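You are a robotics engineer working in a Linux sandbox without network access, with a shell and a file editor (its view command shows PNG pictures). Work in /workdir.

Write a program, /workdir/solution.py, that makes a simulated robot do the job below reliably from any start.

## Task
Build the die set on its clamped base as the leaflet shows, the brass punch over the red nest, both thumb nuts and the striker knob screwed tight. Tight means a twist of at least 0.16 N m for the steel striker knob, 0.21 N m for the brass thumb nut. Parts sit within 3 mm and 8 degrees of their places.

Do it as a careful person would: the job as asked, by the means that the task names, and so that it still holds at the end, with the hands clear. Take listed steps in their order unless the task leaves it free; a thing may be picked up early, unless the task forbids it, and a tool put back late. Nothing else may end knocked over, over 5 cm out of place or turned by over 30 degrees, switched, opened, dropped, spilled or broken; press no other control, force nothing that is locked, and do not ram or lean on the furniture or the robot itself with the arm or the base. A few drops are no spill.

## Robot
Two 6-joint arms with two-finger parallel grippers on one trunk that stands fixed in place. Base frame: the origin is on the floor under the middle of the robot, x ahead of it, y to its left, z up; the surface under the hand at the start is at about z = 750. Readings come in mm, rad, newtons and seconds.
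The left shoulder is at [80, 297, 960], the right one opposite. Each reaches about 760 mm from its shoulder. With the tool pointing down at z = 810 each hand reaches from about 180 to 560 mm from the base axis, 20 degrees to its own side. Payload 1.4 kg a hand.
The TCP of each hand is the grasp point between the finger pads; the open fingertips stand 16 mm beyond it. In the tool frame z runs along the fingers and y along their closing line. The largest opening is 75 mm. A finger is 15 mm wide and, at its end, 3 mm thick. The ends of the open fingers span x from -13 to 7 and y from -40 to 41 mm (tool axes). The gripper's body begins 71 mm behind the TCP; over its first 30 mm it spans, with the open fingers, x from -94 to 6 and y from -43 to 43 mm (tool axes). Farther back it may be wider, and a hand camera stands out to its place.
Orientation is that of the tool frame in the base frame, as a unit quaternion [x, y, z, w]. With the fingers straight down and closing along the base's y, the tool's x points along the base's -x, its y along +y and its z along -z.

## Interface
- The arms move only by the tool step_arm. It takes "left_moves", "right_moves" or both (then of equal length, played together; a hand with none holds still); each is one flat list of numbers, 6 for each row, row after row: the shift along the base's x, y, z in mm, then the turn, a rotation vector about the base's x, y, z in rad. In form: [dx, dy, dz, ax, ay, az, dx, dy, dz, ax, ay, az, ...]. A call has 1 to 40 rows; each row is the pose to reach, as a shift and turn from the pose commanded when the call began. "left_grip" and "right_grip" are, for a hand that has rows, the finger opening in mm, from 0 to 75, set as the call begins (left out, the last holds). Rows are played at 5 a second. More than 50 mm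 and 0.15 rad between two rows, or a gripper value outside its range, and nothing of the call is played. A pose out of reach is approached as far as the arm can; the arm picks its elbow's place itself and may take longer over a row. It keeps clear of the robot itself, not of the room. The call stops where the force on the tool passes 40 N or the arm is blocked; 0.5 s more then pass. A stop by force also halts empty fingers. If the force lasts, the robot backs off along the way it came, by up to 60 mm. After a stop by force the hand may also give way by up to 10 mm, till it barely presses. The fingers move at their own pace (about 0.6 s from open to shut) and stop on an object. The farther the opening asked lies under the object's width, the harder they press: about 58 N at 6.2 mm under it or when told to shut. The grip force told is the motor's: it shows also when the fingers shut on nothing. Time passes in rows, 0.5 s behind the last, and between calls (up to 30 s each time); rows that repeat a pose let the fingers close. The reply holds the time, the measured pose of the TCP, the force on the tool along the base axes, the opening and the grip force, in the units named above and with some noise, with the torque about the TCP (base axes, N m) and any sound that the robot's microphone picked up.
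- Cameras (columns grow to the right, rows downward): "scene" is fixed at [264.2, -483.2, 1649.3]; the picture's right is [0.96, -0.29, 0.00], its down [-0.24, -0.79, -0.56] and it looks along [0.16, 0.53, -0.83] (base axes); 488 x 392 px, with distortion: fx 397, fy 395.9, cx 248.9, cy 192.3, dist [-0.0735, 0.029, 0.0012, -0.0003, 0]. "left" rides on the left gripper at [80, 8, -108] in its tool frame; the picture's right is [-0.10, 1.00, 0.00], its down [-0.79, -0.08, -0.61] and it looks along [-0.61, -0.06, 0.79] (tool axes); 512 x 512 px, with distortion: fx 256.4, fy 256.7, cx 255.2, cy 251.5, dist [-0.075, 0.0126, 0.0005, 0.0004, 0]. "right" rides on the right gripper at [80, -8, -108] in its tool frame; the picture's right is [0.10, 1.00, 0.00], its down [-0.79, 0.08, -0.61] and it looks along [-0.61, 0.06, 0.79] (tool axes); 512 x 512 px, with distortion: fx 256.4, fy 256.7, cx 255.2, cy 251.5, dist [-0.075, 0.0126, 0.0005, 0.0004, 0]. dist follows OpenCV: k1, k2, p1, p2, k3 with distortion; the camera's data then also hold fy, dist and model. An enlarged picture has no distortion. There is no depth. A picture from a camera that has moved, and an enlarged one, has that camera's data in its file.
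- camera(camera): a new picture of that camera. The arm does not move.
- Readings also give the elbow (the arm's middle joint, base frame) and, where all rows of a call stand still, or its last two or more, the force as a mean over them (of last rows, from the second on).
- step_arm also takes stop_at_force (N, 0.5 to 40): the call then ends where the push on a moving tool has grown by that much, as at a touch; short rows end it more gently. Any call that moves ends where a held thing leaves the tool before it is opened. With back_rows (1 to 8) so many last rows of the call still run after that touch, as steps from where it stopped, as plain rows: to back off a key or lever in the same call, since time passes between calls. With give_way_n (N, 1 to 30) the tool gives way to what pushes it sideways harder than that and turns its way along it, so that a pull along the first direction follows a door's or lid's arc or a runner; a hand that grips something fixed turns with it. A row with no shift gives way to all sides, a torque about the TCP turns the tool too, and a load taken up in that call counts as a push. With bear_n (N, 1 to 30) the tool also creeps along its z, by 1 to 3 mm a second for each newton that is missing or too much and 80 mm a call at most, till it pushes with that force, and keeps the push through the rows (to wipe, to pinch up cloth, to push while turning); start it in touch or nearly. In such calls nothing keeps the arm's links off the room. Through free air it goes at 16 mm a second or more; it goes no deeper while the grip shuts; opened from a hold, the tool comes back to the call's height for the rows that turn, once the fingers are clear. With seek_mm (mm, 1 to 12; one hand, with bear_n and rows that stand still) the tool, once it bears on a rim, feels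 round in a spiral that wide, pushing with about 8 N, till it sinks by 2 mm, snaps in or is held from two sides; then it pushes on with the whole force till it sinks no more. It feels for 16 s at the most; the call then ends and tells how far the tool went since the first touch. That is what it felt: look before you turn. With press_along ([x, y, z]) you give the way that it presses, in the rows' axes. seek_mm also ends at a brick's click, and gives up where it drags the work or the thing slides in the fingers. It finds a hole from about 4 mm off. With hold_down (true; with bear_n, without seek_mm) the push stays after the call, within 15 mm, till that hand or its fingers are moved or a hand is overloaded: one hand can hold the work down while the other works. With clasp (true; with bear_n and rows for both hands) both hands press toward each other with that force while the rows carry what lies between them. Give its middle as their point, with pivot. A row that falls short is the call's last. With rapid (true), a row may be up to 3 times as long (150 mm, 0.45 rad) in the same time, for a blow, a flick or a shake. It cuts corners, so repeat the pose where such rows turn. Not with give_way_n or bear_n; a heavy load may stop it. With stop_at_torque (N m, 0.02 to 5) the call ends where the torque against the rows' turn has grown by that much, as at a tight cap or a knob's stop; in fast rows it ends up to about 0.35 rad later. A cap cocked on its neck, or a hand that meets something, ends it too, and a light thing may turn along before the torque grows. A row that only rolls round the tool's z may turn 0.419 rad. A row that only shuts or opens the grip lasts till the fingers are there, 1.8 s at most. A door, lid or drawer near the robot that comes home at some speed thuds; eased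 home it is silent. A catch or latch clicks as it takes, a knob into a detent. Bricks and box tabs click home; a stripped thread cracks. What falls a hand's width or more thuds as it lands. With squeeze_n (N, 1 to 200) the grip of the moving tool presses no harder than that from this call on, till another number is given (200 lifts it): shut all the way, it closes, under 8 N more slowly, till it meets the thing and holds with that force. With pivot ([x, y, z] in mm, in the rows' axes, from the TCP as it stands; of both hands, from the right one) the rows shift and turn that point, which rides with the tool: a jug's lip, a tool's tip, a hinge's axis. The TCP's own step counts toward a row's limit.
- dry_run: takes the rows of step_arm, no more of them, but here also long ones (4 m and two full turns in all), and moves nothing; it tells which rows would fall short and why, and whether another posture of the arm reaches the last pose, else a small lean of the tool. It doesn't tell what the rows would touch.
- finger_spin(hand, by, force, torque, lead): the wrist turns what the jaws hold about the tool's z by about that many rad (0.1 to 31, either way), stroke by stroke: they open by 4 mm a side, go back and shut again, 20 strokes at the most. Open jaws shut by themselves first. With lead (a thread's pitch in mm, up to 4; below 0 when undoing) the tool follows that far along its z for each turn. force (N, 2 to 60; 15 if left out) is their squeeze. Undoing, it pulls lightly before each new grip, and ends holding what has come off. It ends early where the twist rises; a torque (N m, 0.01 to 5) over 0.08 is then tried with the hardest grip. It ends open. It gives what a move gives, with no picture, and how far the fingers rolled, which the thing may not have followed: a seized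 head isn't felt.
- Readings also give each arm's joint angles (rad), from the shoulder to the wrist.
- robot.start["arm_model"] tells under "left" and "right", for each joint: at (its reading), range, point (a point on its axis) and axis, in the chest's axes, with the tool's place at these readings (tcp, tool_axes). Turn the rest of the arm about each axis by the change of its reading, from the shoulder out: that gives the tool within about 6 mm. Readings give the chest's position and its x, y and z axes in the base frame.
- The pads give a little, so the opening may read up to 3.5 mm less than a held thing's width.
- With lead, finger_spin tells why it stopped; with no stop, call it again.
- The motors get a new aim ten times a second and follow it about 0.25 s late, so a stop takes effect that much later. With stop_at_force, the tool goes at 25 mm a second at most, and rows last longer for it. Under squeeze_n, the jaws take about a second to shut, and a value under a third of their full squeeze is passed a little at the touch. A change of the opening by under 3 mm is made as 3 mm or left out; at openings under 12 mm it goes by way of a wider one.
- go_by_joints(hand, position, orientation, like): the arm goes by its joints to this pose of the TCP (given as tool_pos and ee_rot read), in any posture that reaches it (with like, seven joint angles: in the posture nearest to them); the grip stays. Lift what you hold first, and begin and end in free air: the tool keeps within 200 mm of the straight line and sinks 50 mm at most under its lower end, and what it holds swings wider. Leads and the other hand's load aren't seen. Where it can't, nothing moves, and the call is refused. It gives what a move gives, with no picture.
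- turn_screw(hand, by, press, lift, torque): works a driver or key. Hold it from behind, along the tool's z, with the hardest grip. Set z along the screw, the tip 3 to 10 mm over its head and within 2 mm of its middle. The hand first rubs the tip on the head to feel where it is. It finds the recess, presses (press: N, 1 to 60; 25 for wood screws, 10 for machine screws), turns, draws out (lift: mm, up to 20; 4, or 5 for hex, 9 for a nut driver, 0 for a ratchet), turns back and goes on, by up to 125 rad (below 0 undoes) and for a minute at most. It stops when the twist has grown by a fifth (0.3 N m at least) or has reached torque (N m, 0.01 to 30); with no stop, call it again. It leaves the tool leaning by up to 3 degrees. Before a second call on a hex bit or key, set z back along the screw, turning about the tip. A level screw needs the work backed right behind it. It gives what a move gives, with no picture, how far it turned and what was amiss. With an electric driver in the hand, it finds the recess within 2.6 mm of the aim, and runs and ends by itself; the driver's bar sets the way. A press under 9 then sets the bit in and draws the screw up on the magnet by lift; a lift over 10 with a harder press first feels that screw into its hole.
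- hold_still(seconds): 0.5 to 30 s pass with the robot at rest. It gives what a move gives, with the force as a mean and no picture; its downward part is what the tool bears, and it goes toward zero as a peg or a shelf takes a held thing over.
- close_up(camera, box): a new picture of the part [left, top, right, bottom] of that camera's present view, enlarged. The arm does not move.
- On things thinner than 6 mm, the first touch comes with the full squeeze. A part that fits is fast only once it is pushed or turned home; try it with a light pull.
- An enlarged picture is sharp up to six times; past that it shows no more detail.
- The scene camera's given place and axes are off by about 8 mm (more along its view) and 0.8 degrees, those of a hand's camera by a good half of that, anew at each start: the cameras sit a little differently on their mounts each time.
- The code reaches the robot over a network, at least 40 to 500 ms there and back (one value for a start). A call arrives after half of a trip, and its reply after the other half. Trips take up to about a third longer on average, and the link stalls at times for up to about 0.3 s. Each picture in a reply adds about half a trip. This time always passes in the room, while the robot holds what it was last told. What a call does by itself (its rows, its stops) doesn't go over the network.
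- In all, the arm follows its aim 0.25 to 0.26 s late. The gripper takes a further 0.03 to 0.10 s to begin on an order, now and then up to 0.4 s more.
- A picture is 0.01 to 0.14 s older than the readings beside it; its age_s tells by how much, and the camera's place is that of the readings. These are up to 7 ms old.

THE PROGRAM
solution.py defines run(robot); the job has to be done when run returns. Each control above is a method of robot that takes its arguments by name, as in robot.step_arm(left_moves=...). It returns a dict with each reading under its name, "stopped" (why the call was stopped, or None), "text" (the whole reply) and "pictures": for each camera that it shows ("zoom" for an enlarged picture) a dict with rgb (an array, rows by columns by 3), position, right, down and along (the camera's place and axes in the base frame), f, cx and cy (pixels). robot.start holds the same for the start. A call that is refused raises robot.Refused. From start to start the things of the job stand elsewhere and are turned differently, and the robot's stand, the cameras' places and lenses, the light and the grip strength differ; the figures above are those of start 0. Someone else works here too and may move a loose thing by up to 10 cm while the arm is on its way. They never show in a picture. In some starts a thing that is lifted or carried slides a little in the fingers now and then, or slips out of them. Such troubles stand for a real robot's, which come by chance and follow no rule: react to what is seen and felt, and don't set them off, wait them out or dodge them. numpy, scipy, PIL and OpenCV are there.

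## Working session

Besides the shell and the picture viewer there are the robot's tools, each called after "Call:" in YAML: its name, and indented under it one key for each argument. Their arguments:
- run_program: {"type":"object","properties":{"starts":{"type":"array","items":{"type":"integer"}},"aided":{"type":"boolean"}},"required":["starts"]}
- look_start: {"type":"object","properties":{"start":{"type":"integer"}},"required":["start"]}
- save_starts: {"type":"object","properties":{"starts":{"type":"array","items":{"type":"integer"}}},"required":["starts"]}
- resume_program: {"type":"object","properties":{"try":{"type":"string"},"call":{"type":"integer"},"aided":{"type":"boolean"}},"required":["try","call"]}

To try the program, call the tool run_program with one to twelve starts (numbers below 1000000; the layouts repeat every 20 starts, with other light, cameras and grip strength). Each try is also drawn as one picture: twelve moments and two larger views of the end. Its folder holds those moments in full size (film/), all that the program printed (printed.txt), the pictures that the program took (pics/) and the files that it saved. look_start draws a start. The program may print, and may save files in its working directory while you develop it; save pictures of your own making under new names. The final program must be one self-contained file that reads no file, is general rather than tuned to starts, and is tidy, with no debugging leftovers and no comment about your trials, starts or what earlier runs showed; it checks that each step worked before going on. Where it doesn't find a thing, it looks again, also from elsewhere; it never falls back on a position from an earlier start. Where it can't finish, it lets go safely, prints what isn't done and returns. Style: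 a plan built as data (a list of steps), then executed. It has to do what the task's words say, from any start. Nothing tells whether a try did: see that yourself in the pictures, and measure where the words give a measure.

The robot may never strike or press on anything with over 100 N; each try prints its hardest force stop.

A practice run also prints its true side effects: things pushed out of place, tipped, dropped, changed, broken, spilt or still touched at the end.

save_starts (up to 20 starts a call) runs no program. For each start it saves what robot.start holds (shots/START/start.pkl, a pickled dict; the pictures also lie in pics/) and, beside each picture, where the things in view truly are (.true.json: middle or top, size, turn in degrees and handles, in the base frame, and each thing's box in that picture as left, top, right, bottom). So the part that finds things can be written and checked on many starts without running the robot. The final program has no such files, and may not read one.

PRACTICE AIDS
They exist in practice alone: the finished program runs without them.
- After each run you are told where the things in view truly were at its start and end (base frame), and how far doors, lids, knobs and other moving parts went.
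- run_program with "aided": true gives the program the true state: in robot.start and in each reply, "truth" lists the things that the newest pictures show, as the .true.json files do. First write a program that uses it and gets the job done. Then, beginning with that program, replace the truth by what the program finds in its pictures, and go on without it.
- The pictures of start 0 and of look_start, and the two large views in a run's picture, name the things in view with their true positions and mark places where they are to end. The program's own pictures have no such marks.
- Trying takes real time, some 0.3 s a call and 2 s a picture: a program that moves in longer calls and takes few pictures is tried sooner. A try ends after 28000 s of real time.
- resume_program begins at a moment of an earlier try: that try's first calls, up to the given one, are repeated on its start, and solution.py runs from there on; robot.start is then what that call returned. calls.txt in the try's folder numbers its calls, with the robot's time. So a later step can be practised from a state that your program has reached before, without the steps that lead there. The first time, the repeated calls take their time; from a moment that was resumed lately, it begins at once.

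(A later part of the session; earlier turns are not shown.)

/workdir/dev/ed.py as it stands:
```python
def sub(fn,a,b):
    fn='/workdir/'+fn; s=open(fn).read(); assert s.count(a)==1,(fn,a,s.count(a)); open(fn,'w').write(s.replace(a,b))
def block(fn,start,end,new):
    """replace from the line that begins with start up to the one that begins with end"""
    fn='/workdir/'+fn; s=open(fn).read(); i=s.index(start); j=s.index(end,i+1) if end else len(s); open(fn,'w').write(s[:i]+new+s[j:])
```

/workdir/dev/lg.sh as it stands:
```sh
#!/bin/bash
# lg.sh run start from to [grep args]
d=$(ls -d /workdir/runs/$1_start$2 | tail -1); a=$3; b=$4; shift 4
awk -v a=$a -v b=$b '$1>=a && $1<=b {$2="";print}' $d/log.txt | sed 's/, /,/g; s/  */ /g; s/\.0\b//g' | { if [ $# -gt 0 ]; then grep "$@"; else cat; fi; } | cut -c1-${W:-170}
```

View /workdir/start0/pics/000_scene.png

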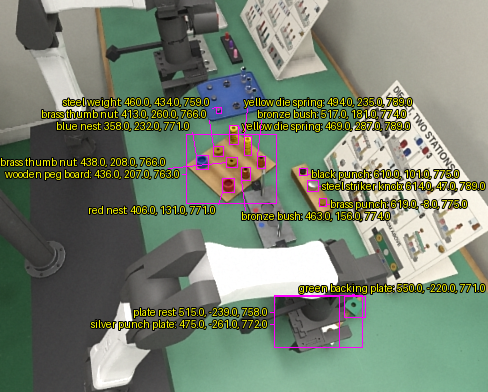

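```bash
cd /workdir; ls runs | tail -30; cat dev/core.py dev/e9.py dev/stats.py dev/show.py dev/calls.py; cat solution.py; ls runs/022_start70
```

```text
016_start0
017_start21
017_start23
017_start26
017_start28
017_start29
017_start30
017_start31
017_start32
017_start35
017_start37
018_start40
018_start43
018_start52
018_start55
019_start55
020_start55
021_start55
022_start61
022_start62
022_start64
022_start65
022_start66
022_start67
022_start68
022_start69
022_start70
022_start71
022_start73
022_start74
import glob as _g
for _f in sorted(_g.glob('/workdir/src/*.py')):
    exec(compile(open(_f).read(),_f,'exec'))
import pickle,sys,time,json
from plot import *
np.set_printoptions(suppress=True,linewidth=200,precision=2)
def cam_pose(p):
    R=np.c_[p['right'],p['down'],p['along']]
    return frame(p['position'],Rotation.from_matrix(R).as_matrix())
def draw(pic,items,screens=(),scale=1):
    im=cv2.resize(pic.rgb[:,:,::-1].copy(),None,fx=scale,fy=scale,interpolation=cv2.INTER_CUBIC)
    for X,shapes in items:
        for t in trace([pic],X,*showing(X,shapes,list(screens)),6):
            m,l=t.nearest(X,1.5)
            for uv,a in zip(t.uv,l):
                cv2.circle(im,tuple(int(x) for x in np.rint(((uv+.5)*scale-.5)*16)),int(14*max(1,scale*.7)),(255,255,0) if a>0.4 else (255,0,255),-1,cv2.LINE_AA,4)
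    return im
def ray_plane(pic,C,uv,z):
    d=C[:3,:3]@np.r_[(np.array(uv)-pic.centre)/pic.f,1]
    return C[:3,3]+d*(z-C[2,3])/d[2]
import dbg,core
from core import *
from dbg import log
def seek_test(name,seat,offsets,force=10,after=None):
    def skill(job):
        part=job.scene[name]; arm=core.fetch(job,part,seat); way=core.approach(job,arm,seat); gate=seat.gates[0]; rb=arm.robot
        for off in offsets:
            arm.slide(way.goal(gate+6),30); way.look(gate); arm.slide(way.goal(gate+2,off),20)
            m0=way.miss(); t0=dbg.NOW[0]
            r=rb.step_arm(**{arm.side+'_moves':[0]*12},bear_n=force,seek_mm=4,press_along=[0,0,-1]); arm.read(r)
            log('SEEK',off,'from',m0,'to',way.miss(),'F',arm.force,'dt',r['t']-t0,dbg.true(name))
            m1=way.miss(); arm.command=arm.chain.pose(arm.q); arm.way=np.zeros(6); arm.unsure=.8
            way.look(gate)
            arm.play([shifted(arm.command,UP*(gate+6-m1[2]))]*2); log('  raw up',way.miss()-np.r_[m1[:2],gate+6])
        if after: after(job)
    return Step('seek '+name,skill,())
def run(robot):
    P=core.PLAN; again=lambda i: (lambda job: P[i].skill(job,*P[i].arguments))
    offs=[(0,0),(2.5,0),(0,2.5),(-2.5,0),(0,-2.5)]
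    plan=P[:10]+[seek_test(*P[10].arguments,offs,after=again(10)),P[11],seek_test(*P[12].arguments,offs,after=again(12)),seek_test(*P[16].arguments,offs)]
    dbg.run(robot,resume=('018_start55',10),call=323,plan=plan)
"""stats.py run: per step, attempts; slides in the fingers"""
import glob,re,sys,collections
run=sys.argv[1]; A=collections.defaultdict(list)
for f in sorted(glob.glob(f'/workdir/runs/{run}_*/log.txt')):
    s=f.split('start')[1].split('/')[0]; step=None; n=0; tilt=''; out=[]
    for l in list(open(f))+['0 0 STEP 99']:
        w=l.split()
        if len(w)<3: continue
        if w[2]=='STEP':
            if step is not None and n: A[step].append(f'{n}/{tilt}')
            step=int(w[3]); n=0
        if w[2]=='aim': n+=1
        if w[2]=='approach': tilt=w[6]
        m=re.search(r'held (.*) share (\S+) n \d+ moved \[(.*)\] \[(.*)\]',l)
        if m:
            d=[float(x) for x in m[3].split(',')]; a=[float(x) for x in m[4].split(',')]
            if float(m[2])>.6 and (max(map(abs,d))>3.5 or max(map(abs,a))>3.5): out.append(f'{w[0]} {m[1]} {d} {a}'.replace(', ',','))
    if out: print(s,'slides:',' | '.join(out[:4]))
for k in sorted(A): print(k,' '.join(A[k]))
"""show.py run start size items: N = overlay of fit N (N_i: its picture i; N! = before the fit), rN = raw picture"""
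from core import *
def load(run,start):
    d=f'/workdir/runs/{run}_start{start}'; return d,pickle.load(open(d+'/fits.pkl','rb'))
def pic_of(d,key,white=1.0): return Picture(dict(rgb=cv2.imread(f'{d}/raw/{key[0]:03d}.jpg')[:,:,::-1],f=key[1],cx=key[2],cy=key[3]),white)
class A: pass
def rebuild(F):
    arm=A(); arm.q=F['q']; arm.mount=F['mount']; arm.width=F['width']; arm.grip=F['grip']; arm.camera=lambda: F['camera']
    S=Scene([arm],make_things())
    for t in S.things.values(): t.on=None
    for n,(p,on) in F['poses'].items(): S[n].pose=p; S[n].on=S.things.get(on)
    arm.held=S.things.get(F['held'])
    if F['name']=='fingers': return finger_outline(arm.width),[]
    th=S[F['name']]
    return (th.shapes if F['by']=='see_held' else S.laden(th)),S.screens(arm,th)
if __name__=='__main__':
    d,FS=load(sys.argv[1],sys.argv[2]); size=int(sys.argv[3]); ims=[]
    for k in sys.argv[4:]:
        if k[0]=='r': ims.append(cv2.imread(f'{d}/raw/{int(k[1:]):03d}.jpg')); continue
        before=k.endswith('!'); k=k.rstrip('!').split('_'); F=FS[int(k[0])]; shapes,screens=rebuild(F)
        for key in (F['pics'] if len(k)==1 else [F['pics'][int(k[1])]]): ims.append(draw(pic_of(d,key),[(F['X0'] if before else F['X'],shapes)],screens))
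    montage([i[::-1,::-1].copy() for i in ims],'/workdir/tmp/m.png',min(len(ims),1600//size),size)
"""calls.py run start from to"""
from core import *
run,s,a,b=sys.argv[1],sys.argv[2],int(sys.argv[3]),int(sys.argv[4]); d=f'/workdir/runs/{run}_start{s}'
R=pickle.load(open(d+'/rep.pkl','rb')); first=int(open(d+'/log.txt').readline().split()[0])
for i in range(a,b+1):
    if not 0<i-first<=len(R): continue
    n,k,r=R[i-first-1]
    if n!='step_arm': continue
    h='left' if 'left_moves' in k else 'right'; rows=np.array(k[h+'_moves']).reshape(-1,6)
    print(i,h[0],len(rows),np.round(rows[-1,:3]).astype(int).tolist(),'at',np.round(r[h+'_tool_pos']).astype(int).tolist(),'q',np.round(np.array(r[h+'_joint angles'])[JOINTS],2).tolist(),'F',np.round(r[h+'_ft_force']).astype(int).tolist(),'w',r[h+'_width'],(r['stopped'] or '')[:18])
import os, sys
os.environ['OMP_NUM_THREADS']=os.environ['OPENBLAS_NUM_THREADS']='1'
sys.path.insert(0,'/workdir/dev')
import dbg
def run(robot): dbg.run(robot)
calls.txt
film
film.png
fits.pkl
log.txt
pics
printed.txt
raw
rep.pkl
solution.py
st
```

```bash
cd /workdir/dev; python3 - <<'E'
from ed import *
sub('dev/stats.py',r"moved \[(.*)\] \[(.*)\]'",r"moved \[([^\]]*)\] \[([^\]]*)\]'")
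E
python3 stats.py 022; grep -H PRINT ../runs/022_*/log.txt | sed 's/.*start//; s/.log.txt//' | cut -c1-150
```

```text
62 slides: 288 silver plate [0.2,0.1,-4.0] [0.1,-0.4,-0.2]
68 slides: 427 green plate [-0.1,0.0,-3.6] [0.1,0.0,-0.1]
2 1/49 1/49 6/49 1/49 1/49 1/49 1/49 2/49 1/49 1/49 1/49 1/49
3 1/39 1/39 1/40 1/39 1/39 2/39 1/39 1/39 1/40 1/39 1/39 1/39
4 2/24 2/24 2/24 2/24 2/24 2/24 2/24 2/24 2/24 2/24 2/24 2/24
5 2/29 2/29 2/28 2/29 2/30 2/29 2/28 2/29 3/29 2/29 2/28 2/29
6 2/20 2/20 2/19 2/20 2/20 2/19 2/20 2/20 2/20 2/19 2/20 2/20
7 2/24 2/24 3/24 2/29 2/24 2/29 3/24 2/24 3/23 2/29 2/23 2/29
8 2/29 2/30 3/25 2/24 2/24 2/24 2/24 2/25 2/29 2/29 2/29 2/29
9 1/30 1/29 1/34 1/19 1/29 1/44 1/19 1/44 4/30 1/34 1/44
10 1/20 3/19 1/35 1/35 1/24 1/29 1/24 1/34 1/50 1/25 2/24
11 2/29 2/29 2/25 2/25 4/24 2/30 4/25 2/29 2/29 3/30 2/30
12 1/20 1/20 1/20 1/20 1/20 2/20 1/20 3/19 1/19 3/20 1/20
14 1/23 1/25 1/29 1/24 3/24 1/23 1/24 48/24 1/29 5/25 3/24
16 1/40 1/24 19/41 1/29 1/38 1/44 1/20 1/40 1/35 1/33
61: 743 1769.9 PRINT The die set is built.
62:  75  169.7 PRINT blue nest in the pocket by the blue dot: the blue nest isn't where it was
62: 326  691.5 PRINT brass punch over the red nest: a pose is out of reach
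62: 775 2136.6 PRINT The die set is built.
64:  59  108.0 PRINT red nest in the pocket by the red dot: the red nest sticks above its place
64:  74  128.1 PRINT red nest in the pocket by the red dot: the red nest sticks above its place
64:  97  156.5 PRINT red nest in the pocket by the red dot: the red nest sticks above its place
64: 113  177.9 PRINT red nest in the pocket by the red dot: the red nest sticks above its place
64: 391  625.1 PRINT brass punch over the red nest: the left arm was stopped (stopped in row 2 (left hand): the force on the tool passed its limit at 
64: 395  631.9 PRINT brass punch over the red nest: the left arm was stopped (stopped in row 5 (left hand): the force on the tool passed its limit at 
64: 398  637.9 PRINT brass punch over the red nest: the left arm was stopped (stopped in row 6 (left hand): the force on the tool passed its limit at 
64: 400  641.1 PRINT brass punch over the red nest: the left arm was stopped (stopped in row 2 (left hand): the force on the tool passed its limit at 
64: 402  645.5 PRINT brass punch over the red nest: the left arm was stopped (stopped in row 6 (left hand): the force on the tool passed its limit at 
65: 767 1769.6 PRINT striker knob in the green plate: the knob doesn't take its thread
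65: 934 2238.2 PRINT The die set is built.
66: 300  568.5 PRINT brass punch over the red nest: the right arm was stopped (stopped in row 24 (right hand): the force on the tool passed its limit 
66: 739 1910.0 PRINT The die set is built.
67:  87  178.8 PRINT blue nest in the pocket by the blue dot: the blue nest sticks above its place
67: 193  360.2 PRINT first bush on its spring: the first bush isn't where it was
67: 802 1971.2 PRINT The die set is built.
68:  77  169.2 PRINT blue nest in the pocket by the blue dot: the left arm was stopped (stopped in row 24 (left hand): the force on the tool passed it
68:  78  170.9 PRINT blue nest in the pocket by the blue dot: the left arm was stopped (stopped in row 5 (left hand): the force on the tool passed its
68:  79  172.5 PRINT blue nest in the pocket by the blue dot: the left arm was stopped (stopped in row 4 (left hand): the force on the tool passed its
68:  80  174.2 PRINT blue nest in the pocket by the blue dot: the left arm was stopped (stopped in row 3 (left hand): the force on the tool passed its
68: 330  633.5 PRINT brass punch over the red nest: the fingers met something on the way to the brass punch
68: 342  651.2 PRINT brass punch over the red nest: the fingers met something on the way to the brass punch
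68: 388  735.6 PRINT black punch over the blue nest: the left arm was stopped (stopped in row 12 (left hand): the force on the tool passed its limit a
68: 685 1601.7 PRINT striker knob in the green plate: the left arm was stopped (stopped in row 7 (left hand): the force on the tool passed its limit a
68: 802 1985.4 PRINT The die set is built.
69:  58  103.2 PRINT red nest in the pocket by the red dot: the red nest sticks above its place
69: 773 1764.2 PRINT The die set is built.
70: 569 1108.5 PRINT second thumb nut on its post: the second nut slipped out of the fingers
70: 754 1386.8 PRINT second thumb nut on its post: the second nut doesn't take its thread
70: 905 1612.6 PRINT second thumb nut on its post: the second nut doesn't take its thread
70:1058 1840.0 PRINT second thumb nut on its post: the second nut doesn't take its thread
70:1216 2074.1 PRINT second thumb nut on its post: the second nut doesn't take its thread
70:1218 2083.2 PRINT Not done: second thumb nut on its post; second thumb nut tight; striker knob in the green plate; striker knob tight
71: 779 1836.7 PRINT The die set is built.
73:  74  134.0 PRINT blue nest in the pocket by the blue dot: the blue nest isn't where it was
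73: 707 1635.9 PRINT striker knob in the green plate: the left arm was stopped (stopped in row 3 (left hand): the force on the tool passed its limit a
73: 721 1662.2 PRINT striker knob in the green plate: the left arm was stopped (stopped in row 14 (left hand): the force on the tool passed its limit 
73: 724 1666.6 PRINT striker knob in the green plate: the left arm was stopped (stopped in row 2 (left hand): the force on the tool passed its limit a
73: 755 1731.7 PRINT striker knob tight: the fingers didn't close on the knob
73: 838 2060.8 PRINT The die set is built.
74: 782 2042.0 PRINT The die set is built.
```

```bash
cd /workdir; W=170 dev/lg.sh 022 65 640 800 -v 'fit#' | head -70; echo; W=170 dev/lg.sh 022 62 300 335 | head -30
```

```text
643 look miss [-1.1,-4.3,21.6] lean 1.62 w 26.8
643 approach head -1 tilt 38 bank 0
646 look miss [0.4,-0.7,14.7] lean 0.52 w 26.8
648 aim 8 0 aside [-0,0] trim [0.5,0.4,-0.3] miss [0.1,-0,9.7]
652 catch False miss [0.1,0.4,13.6] readings z [902.4,902,901.5,898.9,902.1] [([488,8,884],-151,0)]
655 look miss [1.6,-0.7,13.5] lean 0.37 w 26.8
657 aim 8 1 aside [-0,-0] trim [0.1,0.9,0] miss [0.2,-0.6,9.8]
661 catch False miss [1.3,-0.1,14] readings z [902.7,901.9,901.6,898.8,902.7] [([487,9,885],-150,0)]
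664 look miss [0.4,0,13] lean 0.11 w 26.8
666 aim 8 2 aside [0.1,0] trim [-0,1.1,0.3] miss [0.3,0,9.9]
670 catch False miss [0.8,-0.4,14.8] readings z [903,902.1,901.7,898.9,903.4] [([488,8,885],-150,0)]
673 look miss [0.1,-0.3,13.7] lean 0.4 w 26.8
677 aim 8 3 aside [-0.2,0.4] trim [0.6,-0.7,-1.1] miss [-0.3,2.1,9.5]
681 catch False miss [-1.8,-0.4,16.9] readings z [902.7,901.9,900.9,898.8,905.6] [([488,11,887],-150,1)]
684 look miss [0.8,-1.8,12.1] lean 0.68 w 26.8
687 aim 8 4 aside [0.1,-0.9] trim [0.8,0.3,-1.1] miss [-0.2,-0.7,9.3]
691 catch False miss [0.8,-1.6,12.8] readings z [902.4,902,901.5,898.4,901.4] [([487,9,883],-150,0)]
694 look miss [1.1,-0.4,11.8] lean 0.51 w 26.8
698 aim 8 5 aside [0.3,1] trim [1.1,-0.7,-1.9] miss [-0.1,2.1,10.4]
702 catch False miss [0.6,0.6,15.6] readings z [903.6,902.7,901.4,898.5,904.1] [([488,10,886],-151,1)]
705 look miss [2.3,-1.9,11.1] lean 0.62 w 26.8
709 aim 8 6 aside [-0.6,-0.4] trim [0.6,-1.2,-1.3] miss [-0.9,0.8,10.6]
713 catch False miss [-0.9,-2.1,17.1] readings z [903.8,901.9,901.4,898.5,905.6] [([487,9,887],-150,1)]
716 look miss [0.5,-1.4,12.8] lean 0.4 w 26.8
720 aim 8 7 aside [0.6,-0.8] trim [1.3,-2.3,-2.5] miss [0.2,1.3,10.5]
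724 catch False miss [1.1,-2.2,12.7] readings z [903.8,901.9,900.8,898,901.2] [([486,9,882],-151,1)]
727 look miss [2.1,-2.3,11] lean 0.37 w 26.8
731 aim 8 8 aside [-0.3,2] trim [1.6,-1.6,-1.7] miss [-1.3,2,10.4]
735 catch False miss [0.8,-0.4,13.5] readings z [903.6,902,901.2,898.4,901.8] [([489,9,884],-150,0)]
738 look miss [1.9,-1.6,12.1] lean 0.58 w 26.8
741 aim 8 9 aside [-0.4,-2.2] trim [0.9,-0.8,-1.2] miss [-0.2,-2,9.2]
745 catch False miss [0.7,-2.8,17.1] readings z [902.3,902.1,901.4,898.3,905.4] [([486,9,887],-151,1)]
748 look miss [1.8,-2.6,12] lean 0.48 w 26.8
752 aim 8 10 aside [1,1.1] trim [2,-2,-1.7] miss [-0,2.4,10.7]
756 catch False miss [3.2,-1.8,13] readings z [904.1,903.2,901.3,898.5,901.3] [([487,6,883],-151,0)]
759 look miss [2.4,-2.1,11.3] lean 0.63 w 26.8
763 aim 8 11 aside [-1.1,0.9] trim [0.9,-0.4,-1.5] miss [-2.5,0.9,9.8]
767 catch False miss [-0,-0.5,12.8] readings z [903,902.2,901.5,898.5,901.1] [([489,9,882],-150,0)]
767 PRINT striker knob in the green plate: the knob doesn't take its thread
773 look miss [-0.2,-0.9,22.6] lean 0.73 w 26.8
773 approach head -2 tilt 41 bank 0
776 look miss [0,-1.2,14.1] lean 0.28 w 26.8
778 aim 8 0 aside [0,0] trim [-0,-0,-0.2] miss [-0.5,-0.1,10.7]
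782 catch False miss [-0.7,-0.1,15.2] readings z [902.7,902.2,901.4,898.4,902.3] [([489,9,884],-151,1)]
785 look miss [0.3,-0.2,12.5] lean 0.26 w 26.8
789 aim 8 1 aside [-0,-0] trim [1,-1.5,-1.8] miss [-0.6,1.2,10.7]
793 catch False miss [0.7,-0.6,12.5] readings z [903.3,901.4,900.8,898.4,900.1] [([488,9,882],-150,1)]
796 look miss [2.1,-0.9,11.5] lean 0.06 w 26.8
798 aim 8 2 aside [0.1,0] trim [0.4,-0.5,-0.7] miss [0.1,-0.6,9.7]

303 aim 22 0 aside [-0,-0] trim [0.3,-0.4,-0.8] miss [0.5,-0.7,24.4]
304 down 20.5 True miss [0.3,-1.1,20.5] F [-8.9,-3.6,-2.1]
305 down 18 True miss [0,-0.2,18.6] F [-0.6,-0.7,0.1]
306 down 14 True miss [0.2,0,15.1] F [-0.6,0.7,1.4]
307 down 2.5 True miss [-0.3,-0.5,2.5] F [-0.2,0.4,-0.3]
308 down -1 True miss [-0.5,-0.3,-0.6] F [-0.3,-0.4,1.2]
309 down -3 True miss [-1,0.2,0.2] F [-3,-0.7,-1.1]
310 TRUTH silver punch plate [484,10,842] -90 0
312 fit#102 r base share 0.62 n 340 moved [-1.6,-1.2,0.5] [-0,0.1,0] r [104]
313 fit#103 r silver plate share 0.89 n 184 moved [-0.1,0.1,0] [-0.2,0.2,0.1] r [105]
313 measured silver plate [-0.1,0,0] [([484,10,842],-90,0)]
313 STEP 9 brass punch over the red nest cpu 27
313 grip brass punch left head -48 tilt 30 bank 0
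318 fit#104 l punch block share 0.77 n 221 moved [2,-1.2,-2] [-0.2,0.3,-0.1] r [106]
319 fit#105 l brass punch share 0.89 n 72 moved [0.4,0.4,-0.4] [-0,0,0] r [107]
321 fit#106 l brass punch share 0.89 n 68 moved [0.2,-0.2,0.1] [0,-0,-0] r [108]
325 fit#107 l held brass punch share 0.92 n 77 moved [0.6,0.3,1.1] [-0,0.1,-0] r [109]
325 picked 17.7 off [-2,0.1,-0.5] [0.1,-0.1,0.1]
326 PRINT brass punch over the red nest: a pose is out of reach
332 fit#108 l held brass punch share 0.93 n 77 moved [0.1,0,-0.1] [0,-0,-0] r [110,111]
332 fit#109 l silver plate share 0.92 n 215 moved [-2.7,3.1,-0] [0.3,0,0.4] r [110,111]
332 look miss [0.8,-2.6,42.3] lean 0.42 w 17.7
332 approach head 0 tilt 29 bank 0
335 fit#110 l held brass punch share 0.94 n 78 moved [0.3,0.1,-0.1] [0,-0.1,-0] r [112,113]
335 fit#111 l silver plate share 0.92 n 225 moved [-0,0.2,-0.1] [0.1,0,-0.1] r [112,113]
335 look miss [-1.2,-0.4,34.3] lean 0.28 w 17.7
```

```bash
cd /workdir; W=170 dev/lg.sh 022 65 800 860 -v 'fit#' | head -30; grep TRUTH runs/022_start65/log.txt | grep -E 'green|knob'; cd dev; python3 calls.py 022 65 630 662; W=170 ./lg.sh 022 65 625 656 'fit#'
```

```text
802 catch False miss [0.6,-0.3,12.4] readings z [902.4,902,901.2,898.6,900.1] [([489,8,882],-151,1)]
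805 look miss [0.3,-0.4,13.1] lean 0.39 w 26.8
807 aim 8 3 aside [-0.2,0.4] trim [0.6,-0.6,-1] miss [-0.4,0.8,11]
811 catch False miss [0.8,-0.2,14.3] readings z [903.9,902.4,901.6,898.5,902.1] [([489,9,884],-151,1)]
814 look miss [0.4,-0.6,12.6] lean 0.38 w 26.8
818 aim 8 4 aside [0.1,-0.9] trim [1.6,-3,-2.6] miss [0.1,0.6,10.4]
822 catch False miss [0.6,-1,12.1] readings z [903.5,901.8,900.9,898.1,899.9] [([487,10,882],-150,2)]
825 look miss [1.7,-2.1,11.6] lean 0.44 w 26.8
829 aim 8 5 aside [0.3,1] trim [1.5,-1.8,-2] miss [0.2,1.3,10.2]
833 catch False miss [0.5,2.8,11.7] readings z [903.4,901.8,901.3,898.3,899.8] [([491,10,882],-151,2)]
836 look miss [1.4,-1.9,11.4] lean 0.29 w 26.8
840 aim 8 6 aside [-0.6,-0.4] trim [1.5,-1.2,-1.9] miss [-1.3,-0.7,9.5]
845 catch True miss [2,-1,10.4] readings z [902,901.3,898.4,899.5,898.1] [([487,9,881],-150,2)]
846 TRUTH steel striker knob [483,10,881] -149 0
849 measured knob [-0,-0.4,8] [([483,10,881],-149,0)]
849 STEP 17 striker knob tight cpu 50
852 measured knob [-0,-0.3,8.1] [([483,10,881],-149,0)]
859 stroke r 110 -40 45 True head -39 tilt 30 bank 0 M 0.09 F [-6.2,-5.1,1.4] w 26.6 h 7.5 [([483,10,881],64,0)]
 400  779.6    TRUTH green backing plate [484.0, 10.0, 863.0] -90.0 0
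 846 1905.3    TRUTH steel striker knob [483.0, 10.0, 881.0] -149.0 0
 889 2082.3    TRUTH steel striker knob [484.0, 10.0, 877.0] 97.0 0
630 r 11 [6, 3, -69] at [622, -8, 857] q [0.43, 1.11, 0.75, 0.56, 1.31, -0.26] F [-10, -5, 0] w 41.2 
633 r 6 [3, 2, -22] at [626, -5, 837] q [0.43, 1.15, 0.77, 0.5, 1.31, -0.25] F [1, 1, 2] w 41.2 
635 r 6 [0, 0, -21] at [624, -6, 815] q [0.43, 1.16, 0.83, 0.43, 1.31, -0.25] F [0, 0, 2] w 41.2 
636 r 1 [0, 0, 0] at [624, -5, 814] q [0.43, 1.16, 0.83, 0.42, 1.3, -0.25] F [-12, -6, 1] w 26.8 
637 r 9 [-3, 0, 41] at [623, -6, 851] q [0.43, 1.12, 0.77, 0.53, 1.3, -0.25] F [-4, -1, -3] w 26.8 
639 r 13 [-10, -5, 81] at [614, -12, 935] q [0.42, 1.1, 0.45, 0.87, 1.3, -0.25] F [-8, -4, -2] w 26.8 
640 r 20 [-139, 29, 1] at [471, 17, 930] q [0.74, 0.58, 1.36, 0.61, 1.98, 0.64] F [6, 6, 0] w 26.8 
641 r 6 [0, 0, -20] at [470, 16, 914] q [0.74, 0.6, 1.4, 0.56, 1.99, 0.65] F [2, 2, 1] w 26.8 
644 r 6 [4, -4, -5] at [474, 15, 908] q [0.74, 0.6, 1.44, 0.51, 2.0, 0.65] F [2, 3, 0] w 26.8 
647 r 5 [0, 1, -7] at [475, 17, 905] q [0.74, 0.6, 1.45, 0.49, 2.0, 0.65] F [-2, -2, 1] w 26.8 
648 r 4 [1, -2, -2] at [475, 16, 902] q [0.74, 0.6, 1.45, 0.48, 2.0, 0.65] F [-4, -4, 1] w 26.8 
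649 r 4 [0, 1, -3] at [477, 16, 902] q [0.74, 0.61, 1.46, 0.47, 2.01, 0.65] F [1, 1, 5] w 26.8 
650 r 4 [-1, 2, -4] at [478, 16, 902] q [0.74, 0.6, 1.46, 0.46, 2.01, 0.65] F [-1, 2, 9] w 26.8 
651 r 8 [0, 0, -4] at [484, 23, 899] q [0.78, 0.86, 0.98, 1.0, 2.23, 1.28] F [-5, -7, 2] w 26.8 
652 r 5 [-2, 2, 10] at [477, 20, 902] q [0.78, 0.87, 0.94, 1.08, 2.22, 1.29] F [2, 2, 2] w 26.8 
653 r 15 [2, -3, 9] at [475, 14, 906] q [0.74, 0.59, 1.45, 0.49, 2.0, 0.65] F [4, 4, -2] w 26.8 
656 r 4 [1, -2, -6] at [475, 16, 904] q [0.74, 0.6, 1.46, 0.48, 2.0, 0.65] F [0, 0, 1] w 26.8 
657 r 4 [0, 1, -1] at [475, 16, 903] q [0.74, 0.6, 1.46, 0.48, 2.0, 0.65] F [2, 2, 3] w 26.8 
658 r 4 [1, -1, -3] at [478, 16, 902] q [0.74, 0.6, 1.45, 0.47, 2.01, 0.65] F [-3, -2, 3] w 26.8 
659 r 4 [-2, 3, -4] at [478, 16, 902] q [0.74, 0.6, 1.46, 0.46, 2.01, 0.65] F [-2, -1, 5] w 26.8 
660 r 8 [0, 0, -4] at [484, 24, 899] q [0.78, 0.87, 0.98, 1.0, 2.24, 1.28] F [-5, -6, 1] w 26.8 
661 r 6 [-2, 1, 10] at [477, 19, 903] q [0.78, 0.86, 0.95, 1.07, 2.22, 1.28] F [-6, -7, -3] w 26.8 
662 r 15 [2, -1, 9] at [476, 16, 906] q [0.74, 0.6, 1.44, 0.49, 2.0, 0.65] F [6, 6, 0] w 26.8 
626 fit#159 r base share 0.66 n 616 moved [-3.8,-0.2,0.6] [0.1,-0,0.1] r [155]
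627 fit#160 r second nut share 0.88 n 77 moved [0.5,-1,1.6] [-0,-0,0] r [156]
631 fit#161 r punch block share 0.77 n 174 moved [-2,2.7,0.9] [-0,0.4,-0.2] r [157]
632 fit#162 r knob share 0.71 n 75 moved [-0.1,-0.3,0.4] [-0.1,0.2,0] r [158]
634 fit#163 r knob share 0.74 n 77 moved [-0.9,-0.6,-0.4] [-0.1,0.1,0] r [159]
638 fit#164 r held knob share 0.75 n 70 moved [-0.3,0.3,0.4] [0.6,0.6,0] r [160]
643 fit#165 r held knob share 0.75 n 71 moved [0,0,0] [0.1,0,-0] r [161,162]
643 fit#166 r green plate share 0.71 n 141 moved [3.5,3.4,-2] [1.2,-0,-0.8] r [161,162]
646 fit#167 r held knob share 0.77 n 72 moved [0,-0,0] [-0,0,-0] r [163,164]
646 fit#168 r green plate share 0.75 n 137 moved [-1.4,1.6,0.7] [0.2,0.2,-0.1] r [163,164]
655 fit#169 r held knob share 0.74 n 70 moved [-0.1,0.1,-0.1] [-0.1,-0.1,-0] r [165,166]
655 fit#170 r green plate share 0.77 n 136 moved [-0.7,1.3,0.5] [0.1,0.1,-0] r [165,166]
```

```bash
cd /workdir; W=150 dev/lg.sh 022 64 45 135 -E 'aim|down|look miss|PRINT|measured' | cut -c1-100; W=150 dev/lg.sh 022 67 75 105 -E 'aim|down|look miss|PRINT|measured' | cut -c1-100
```

```text
49 look miss [1.9,3.6,22.9] lean 0.83 w 30.1
52 look miss [-1.7,0.7,14.7] lean 0.18 w 30.1
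56 aim 8 0 aside [-0,0] trim [0,-0.1,0.2] miss [0.1,-0.1,8.7]
57 down 6.5 True miss [-1.4,1.3,7.8] F [-1.8,-0.4,2.6]
58 down 3 True miss [-1.2,1.1,6.2] F [-4.5,1.7,6.1]
59 down 2.5 False miss [-1.2,1.2,6.2] F [-2.1,-2.6,6.4]
59 PRINT red nest in the pocket by the red dot: the red nest sticks above its place
64 look miss [1,0,21.9] lean 0.3 w 30.1
67 look miss [-0.8,0.2,13.3] lean 0.32 w 30.1
70 aim 8 0 aside [-0,0] trim [-0.8,-0.4,0.5] miss [0.1,-0.6,8.7]
71 down 6.5 True miss [-0.5,-0.2,6.5] F [-1,0.1,3.4]
72 down 3 True miss [-0.7,0.3,5.6] F [-2.7,-1.2,7.2]
73 down 2.5 True miss [-0.2,0.3,5.4] F [-7.2,5.5,7.3]
74 down -1 False miss [-0.7,0.3,4.4] F [-9.8,3.4,11]
74 PRINT red nest in the pocket by the red dot: the red nest sticks above its place
79 look miss [-0.2,0.4,21.2] lean 0.17 w 30.1
82 look miss [-1,-0.2,13.7] lean 0.27 w 30.1
84 aim 8 0 aside [-0,0] trim [-0.3,-0.3,0.3] miss [0.4,-0.6,8.7]
85 down 6.5 True miss [-1.4,-0.1,7.5] F [-4.5,4.5,1.8]
86 down 3 False miss [-1.5,-0.1,6.7] F [-5.1,3.9,5]
89 look miss [0.6,0.6,13.9] lean 0.32 w 30.1
93 aim 8 1 aside [0,-0] trim [-1.1,0.3,0.5] miss [0.1,-0.5,9]
94 down 6.5 True miss [-1.4,-1,6.5] F [-3.1,1.7,2]
95 down 3 True miss [-1.1,-0.5,5.7] F [-4.6,2.7,4.1]
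96 down 2.5 True miss [-1,-0.1,5.2] F [-6.6,1.5,6.5]
97 down -1 False miss [-0.9,-0,4.1] F [-6.9,0.8,9.4]
97 PRINT red nest in the pocket by the red dot: the red nest sticks above its place
102 look miss [1.9,-0.7,23.4] lean 0.31 w 30.1
105 look miss [0.1,0.6,14.8] lean 0.24 w 30.1
109 aim 8 0 aside [-0,0] trim [-0.7,-0.8,0.1] miss [-1,-0.3,7.1]
110 down 6.5 True miss [0.7,-0.6,6.7] F [-3.9,6,1.4]
111 down 3 True miss [-0.1,0,5.9] F [-3,-1.5,4.8]
112 down 2.5 True miss [0.2,-0.3,5.3] F [-2.1,-0.5,6]
113 down -1 False miss [-0.1,-0.2,4.4] F [-4.2,-0.2,9.4]
113 PRINT red nest in the pocket by the red dot: the red nest sticks above its place
118 look miss [1.3,1.1,23.3] lean 0.1 w 30.1
121 look miss [0.9,0.6,15.1] lean 0.53 w 30.1
125 aim 8 0 aside [-0,0] trim [-0.2,0.1,0.4] miss [0,0.2,10.3]
126 down 6.5 True miss [-1.1,-0.5,6.4] F [0.3,-1.5,3.1]
127 down 3 True miss [-0.4,-0.9,2.7] F [-2,2.2,2.8]
128 down 2.5 True miss [0.2,-0.4,2.3] F [-3.3,3.8,1.5]
129 down -1 True miss [0.3,-0.5,-0.6] F [-5.4,6.1,6.7]
130 down -3 True miss [-0.2,0.1,-0.7] F [-6.5,2.3,6.6]
134 measured red nest [0.1,0.3,0.7] [([484,33,772],12,0)]
76 look miss [-2.1,-1.2,20.5] lean 0.48 w 30.2
79 look miss [-0.2,-1.2,13.4] lean 0.24 w 30.2
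83 aim 8 0 aside [0,0] trim [0,0.2,0.2] miss [-0.2,-1.1,8.6]
84 down 6.5 True miss [0.4,0.8,7.9] F [1.4,-1.5,0.7]
85 down 3 True miss [0.5,0.7,5.7] F [-2.1,1.7,6.2]
86 down 2.5 True miss [1.3,0.4,5.9] F [-9,5.4,5.4]
87 down -1 False miss [1,0.1,4.8] F [-1.6,2.8,12.3]
87 PRINT blue nest in the pocket by the blue dot: the blue nest sticks above its place
92 look miss [0.2,-0.1,22.7] lean 0.16 w 30.2
95 look miss [-0,-0.4,14.3] lean 0.07 w 30.2
98 aim 8 0 aside [0,0] trim [-0,0.6,-0] miss [-0.6,0.2,9.2]
99 down 6.5 True miss [0.3,-0.4,6.8] F [-3.7,2.7,1.8]
100 down 3 True miss [-0.7,0.7,4.2] F [-3.6,1.2,1.7]
101 down 2.5 True miss [-0.2,0.3,3.1] F [-5.1,3.4,1.7]
102 down -1 True miss [-0.8,0.4,0.1] F [-3.3,2.3,3.5]
103 down -3 True miss [-0.6,0.4,-0.2] F [-2,1.2,5]
```

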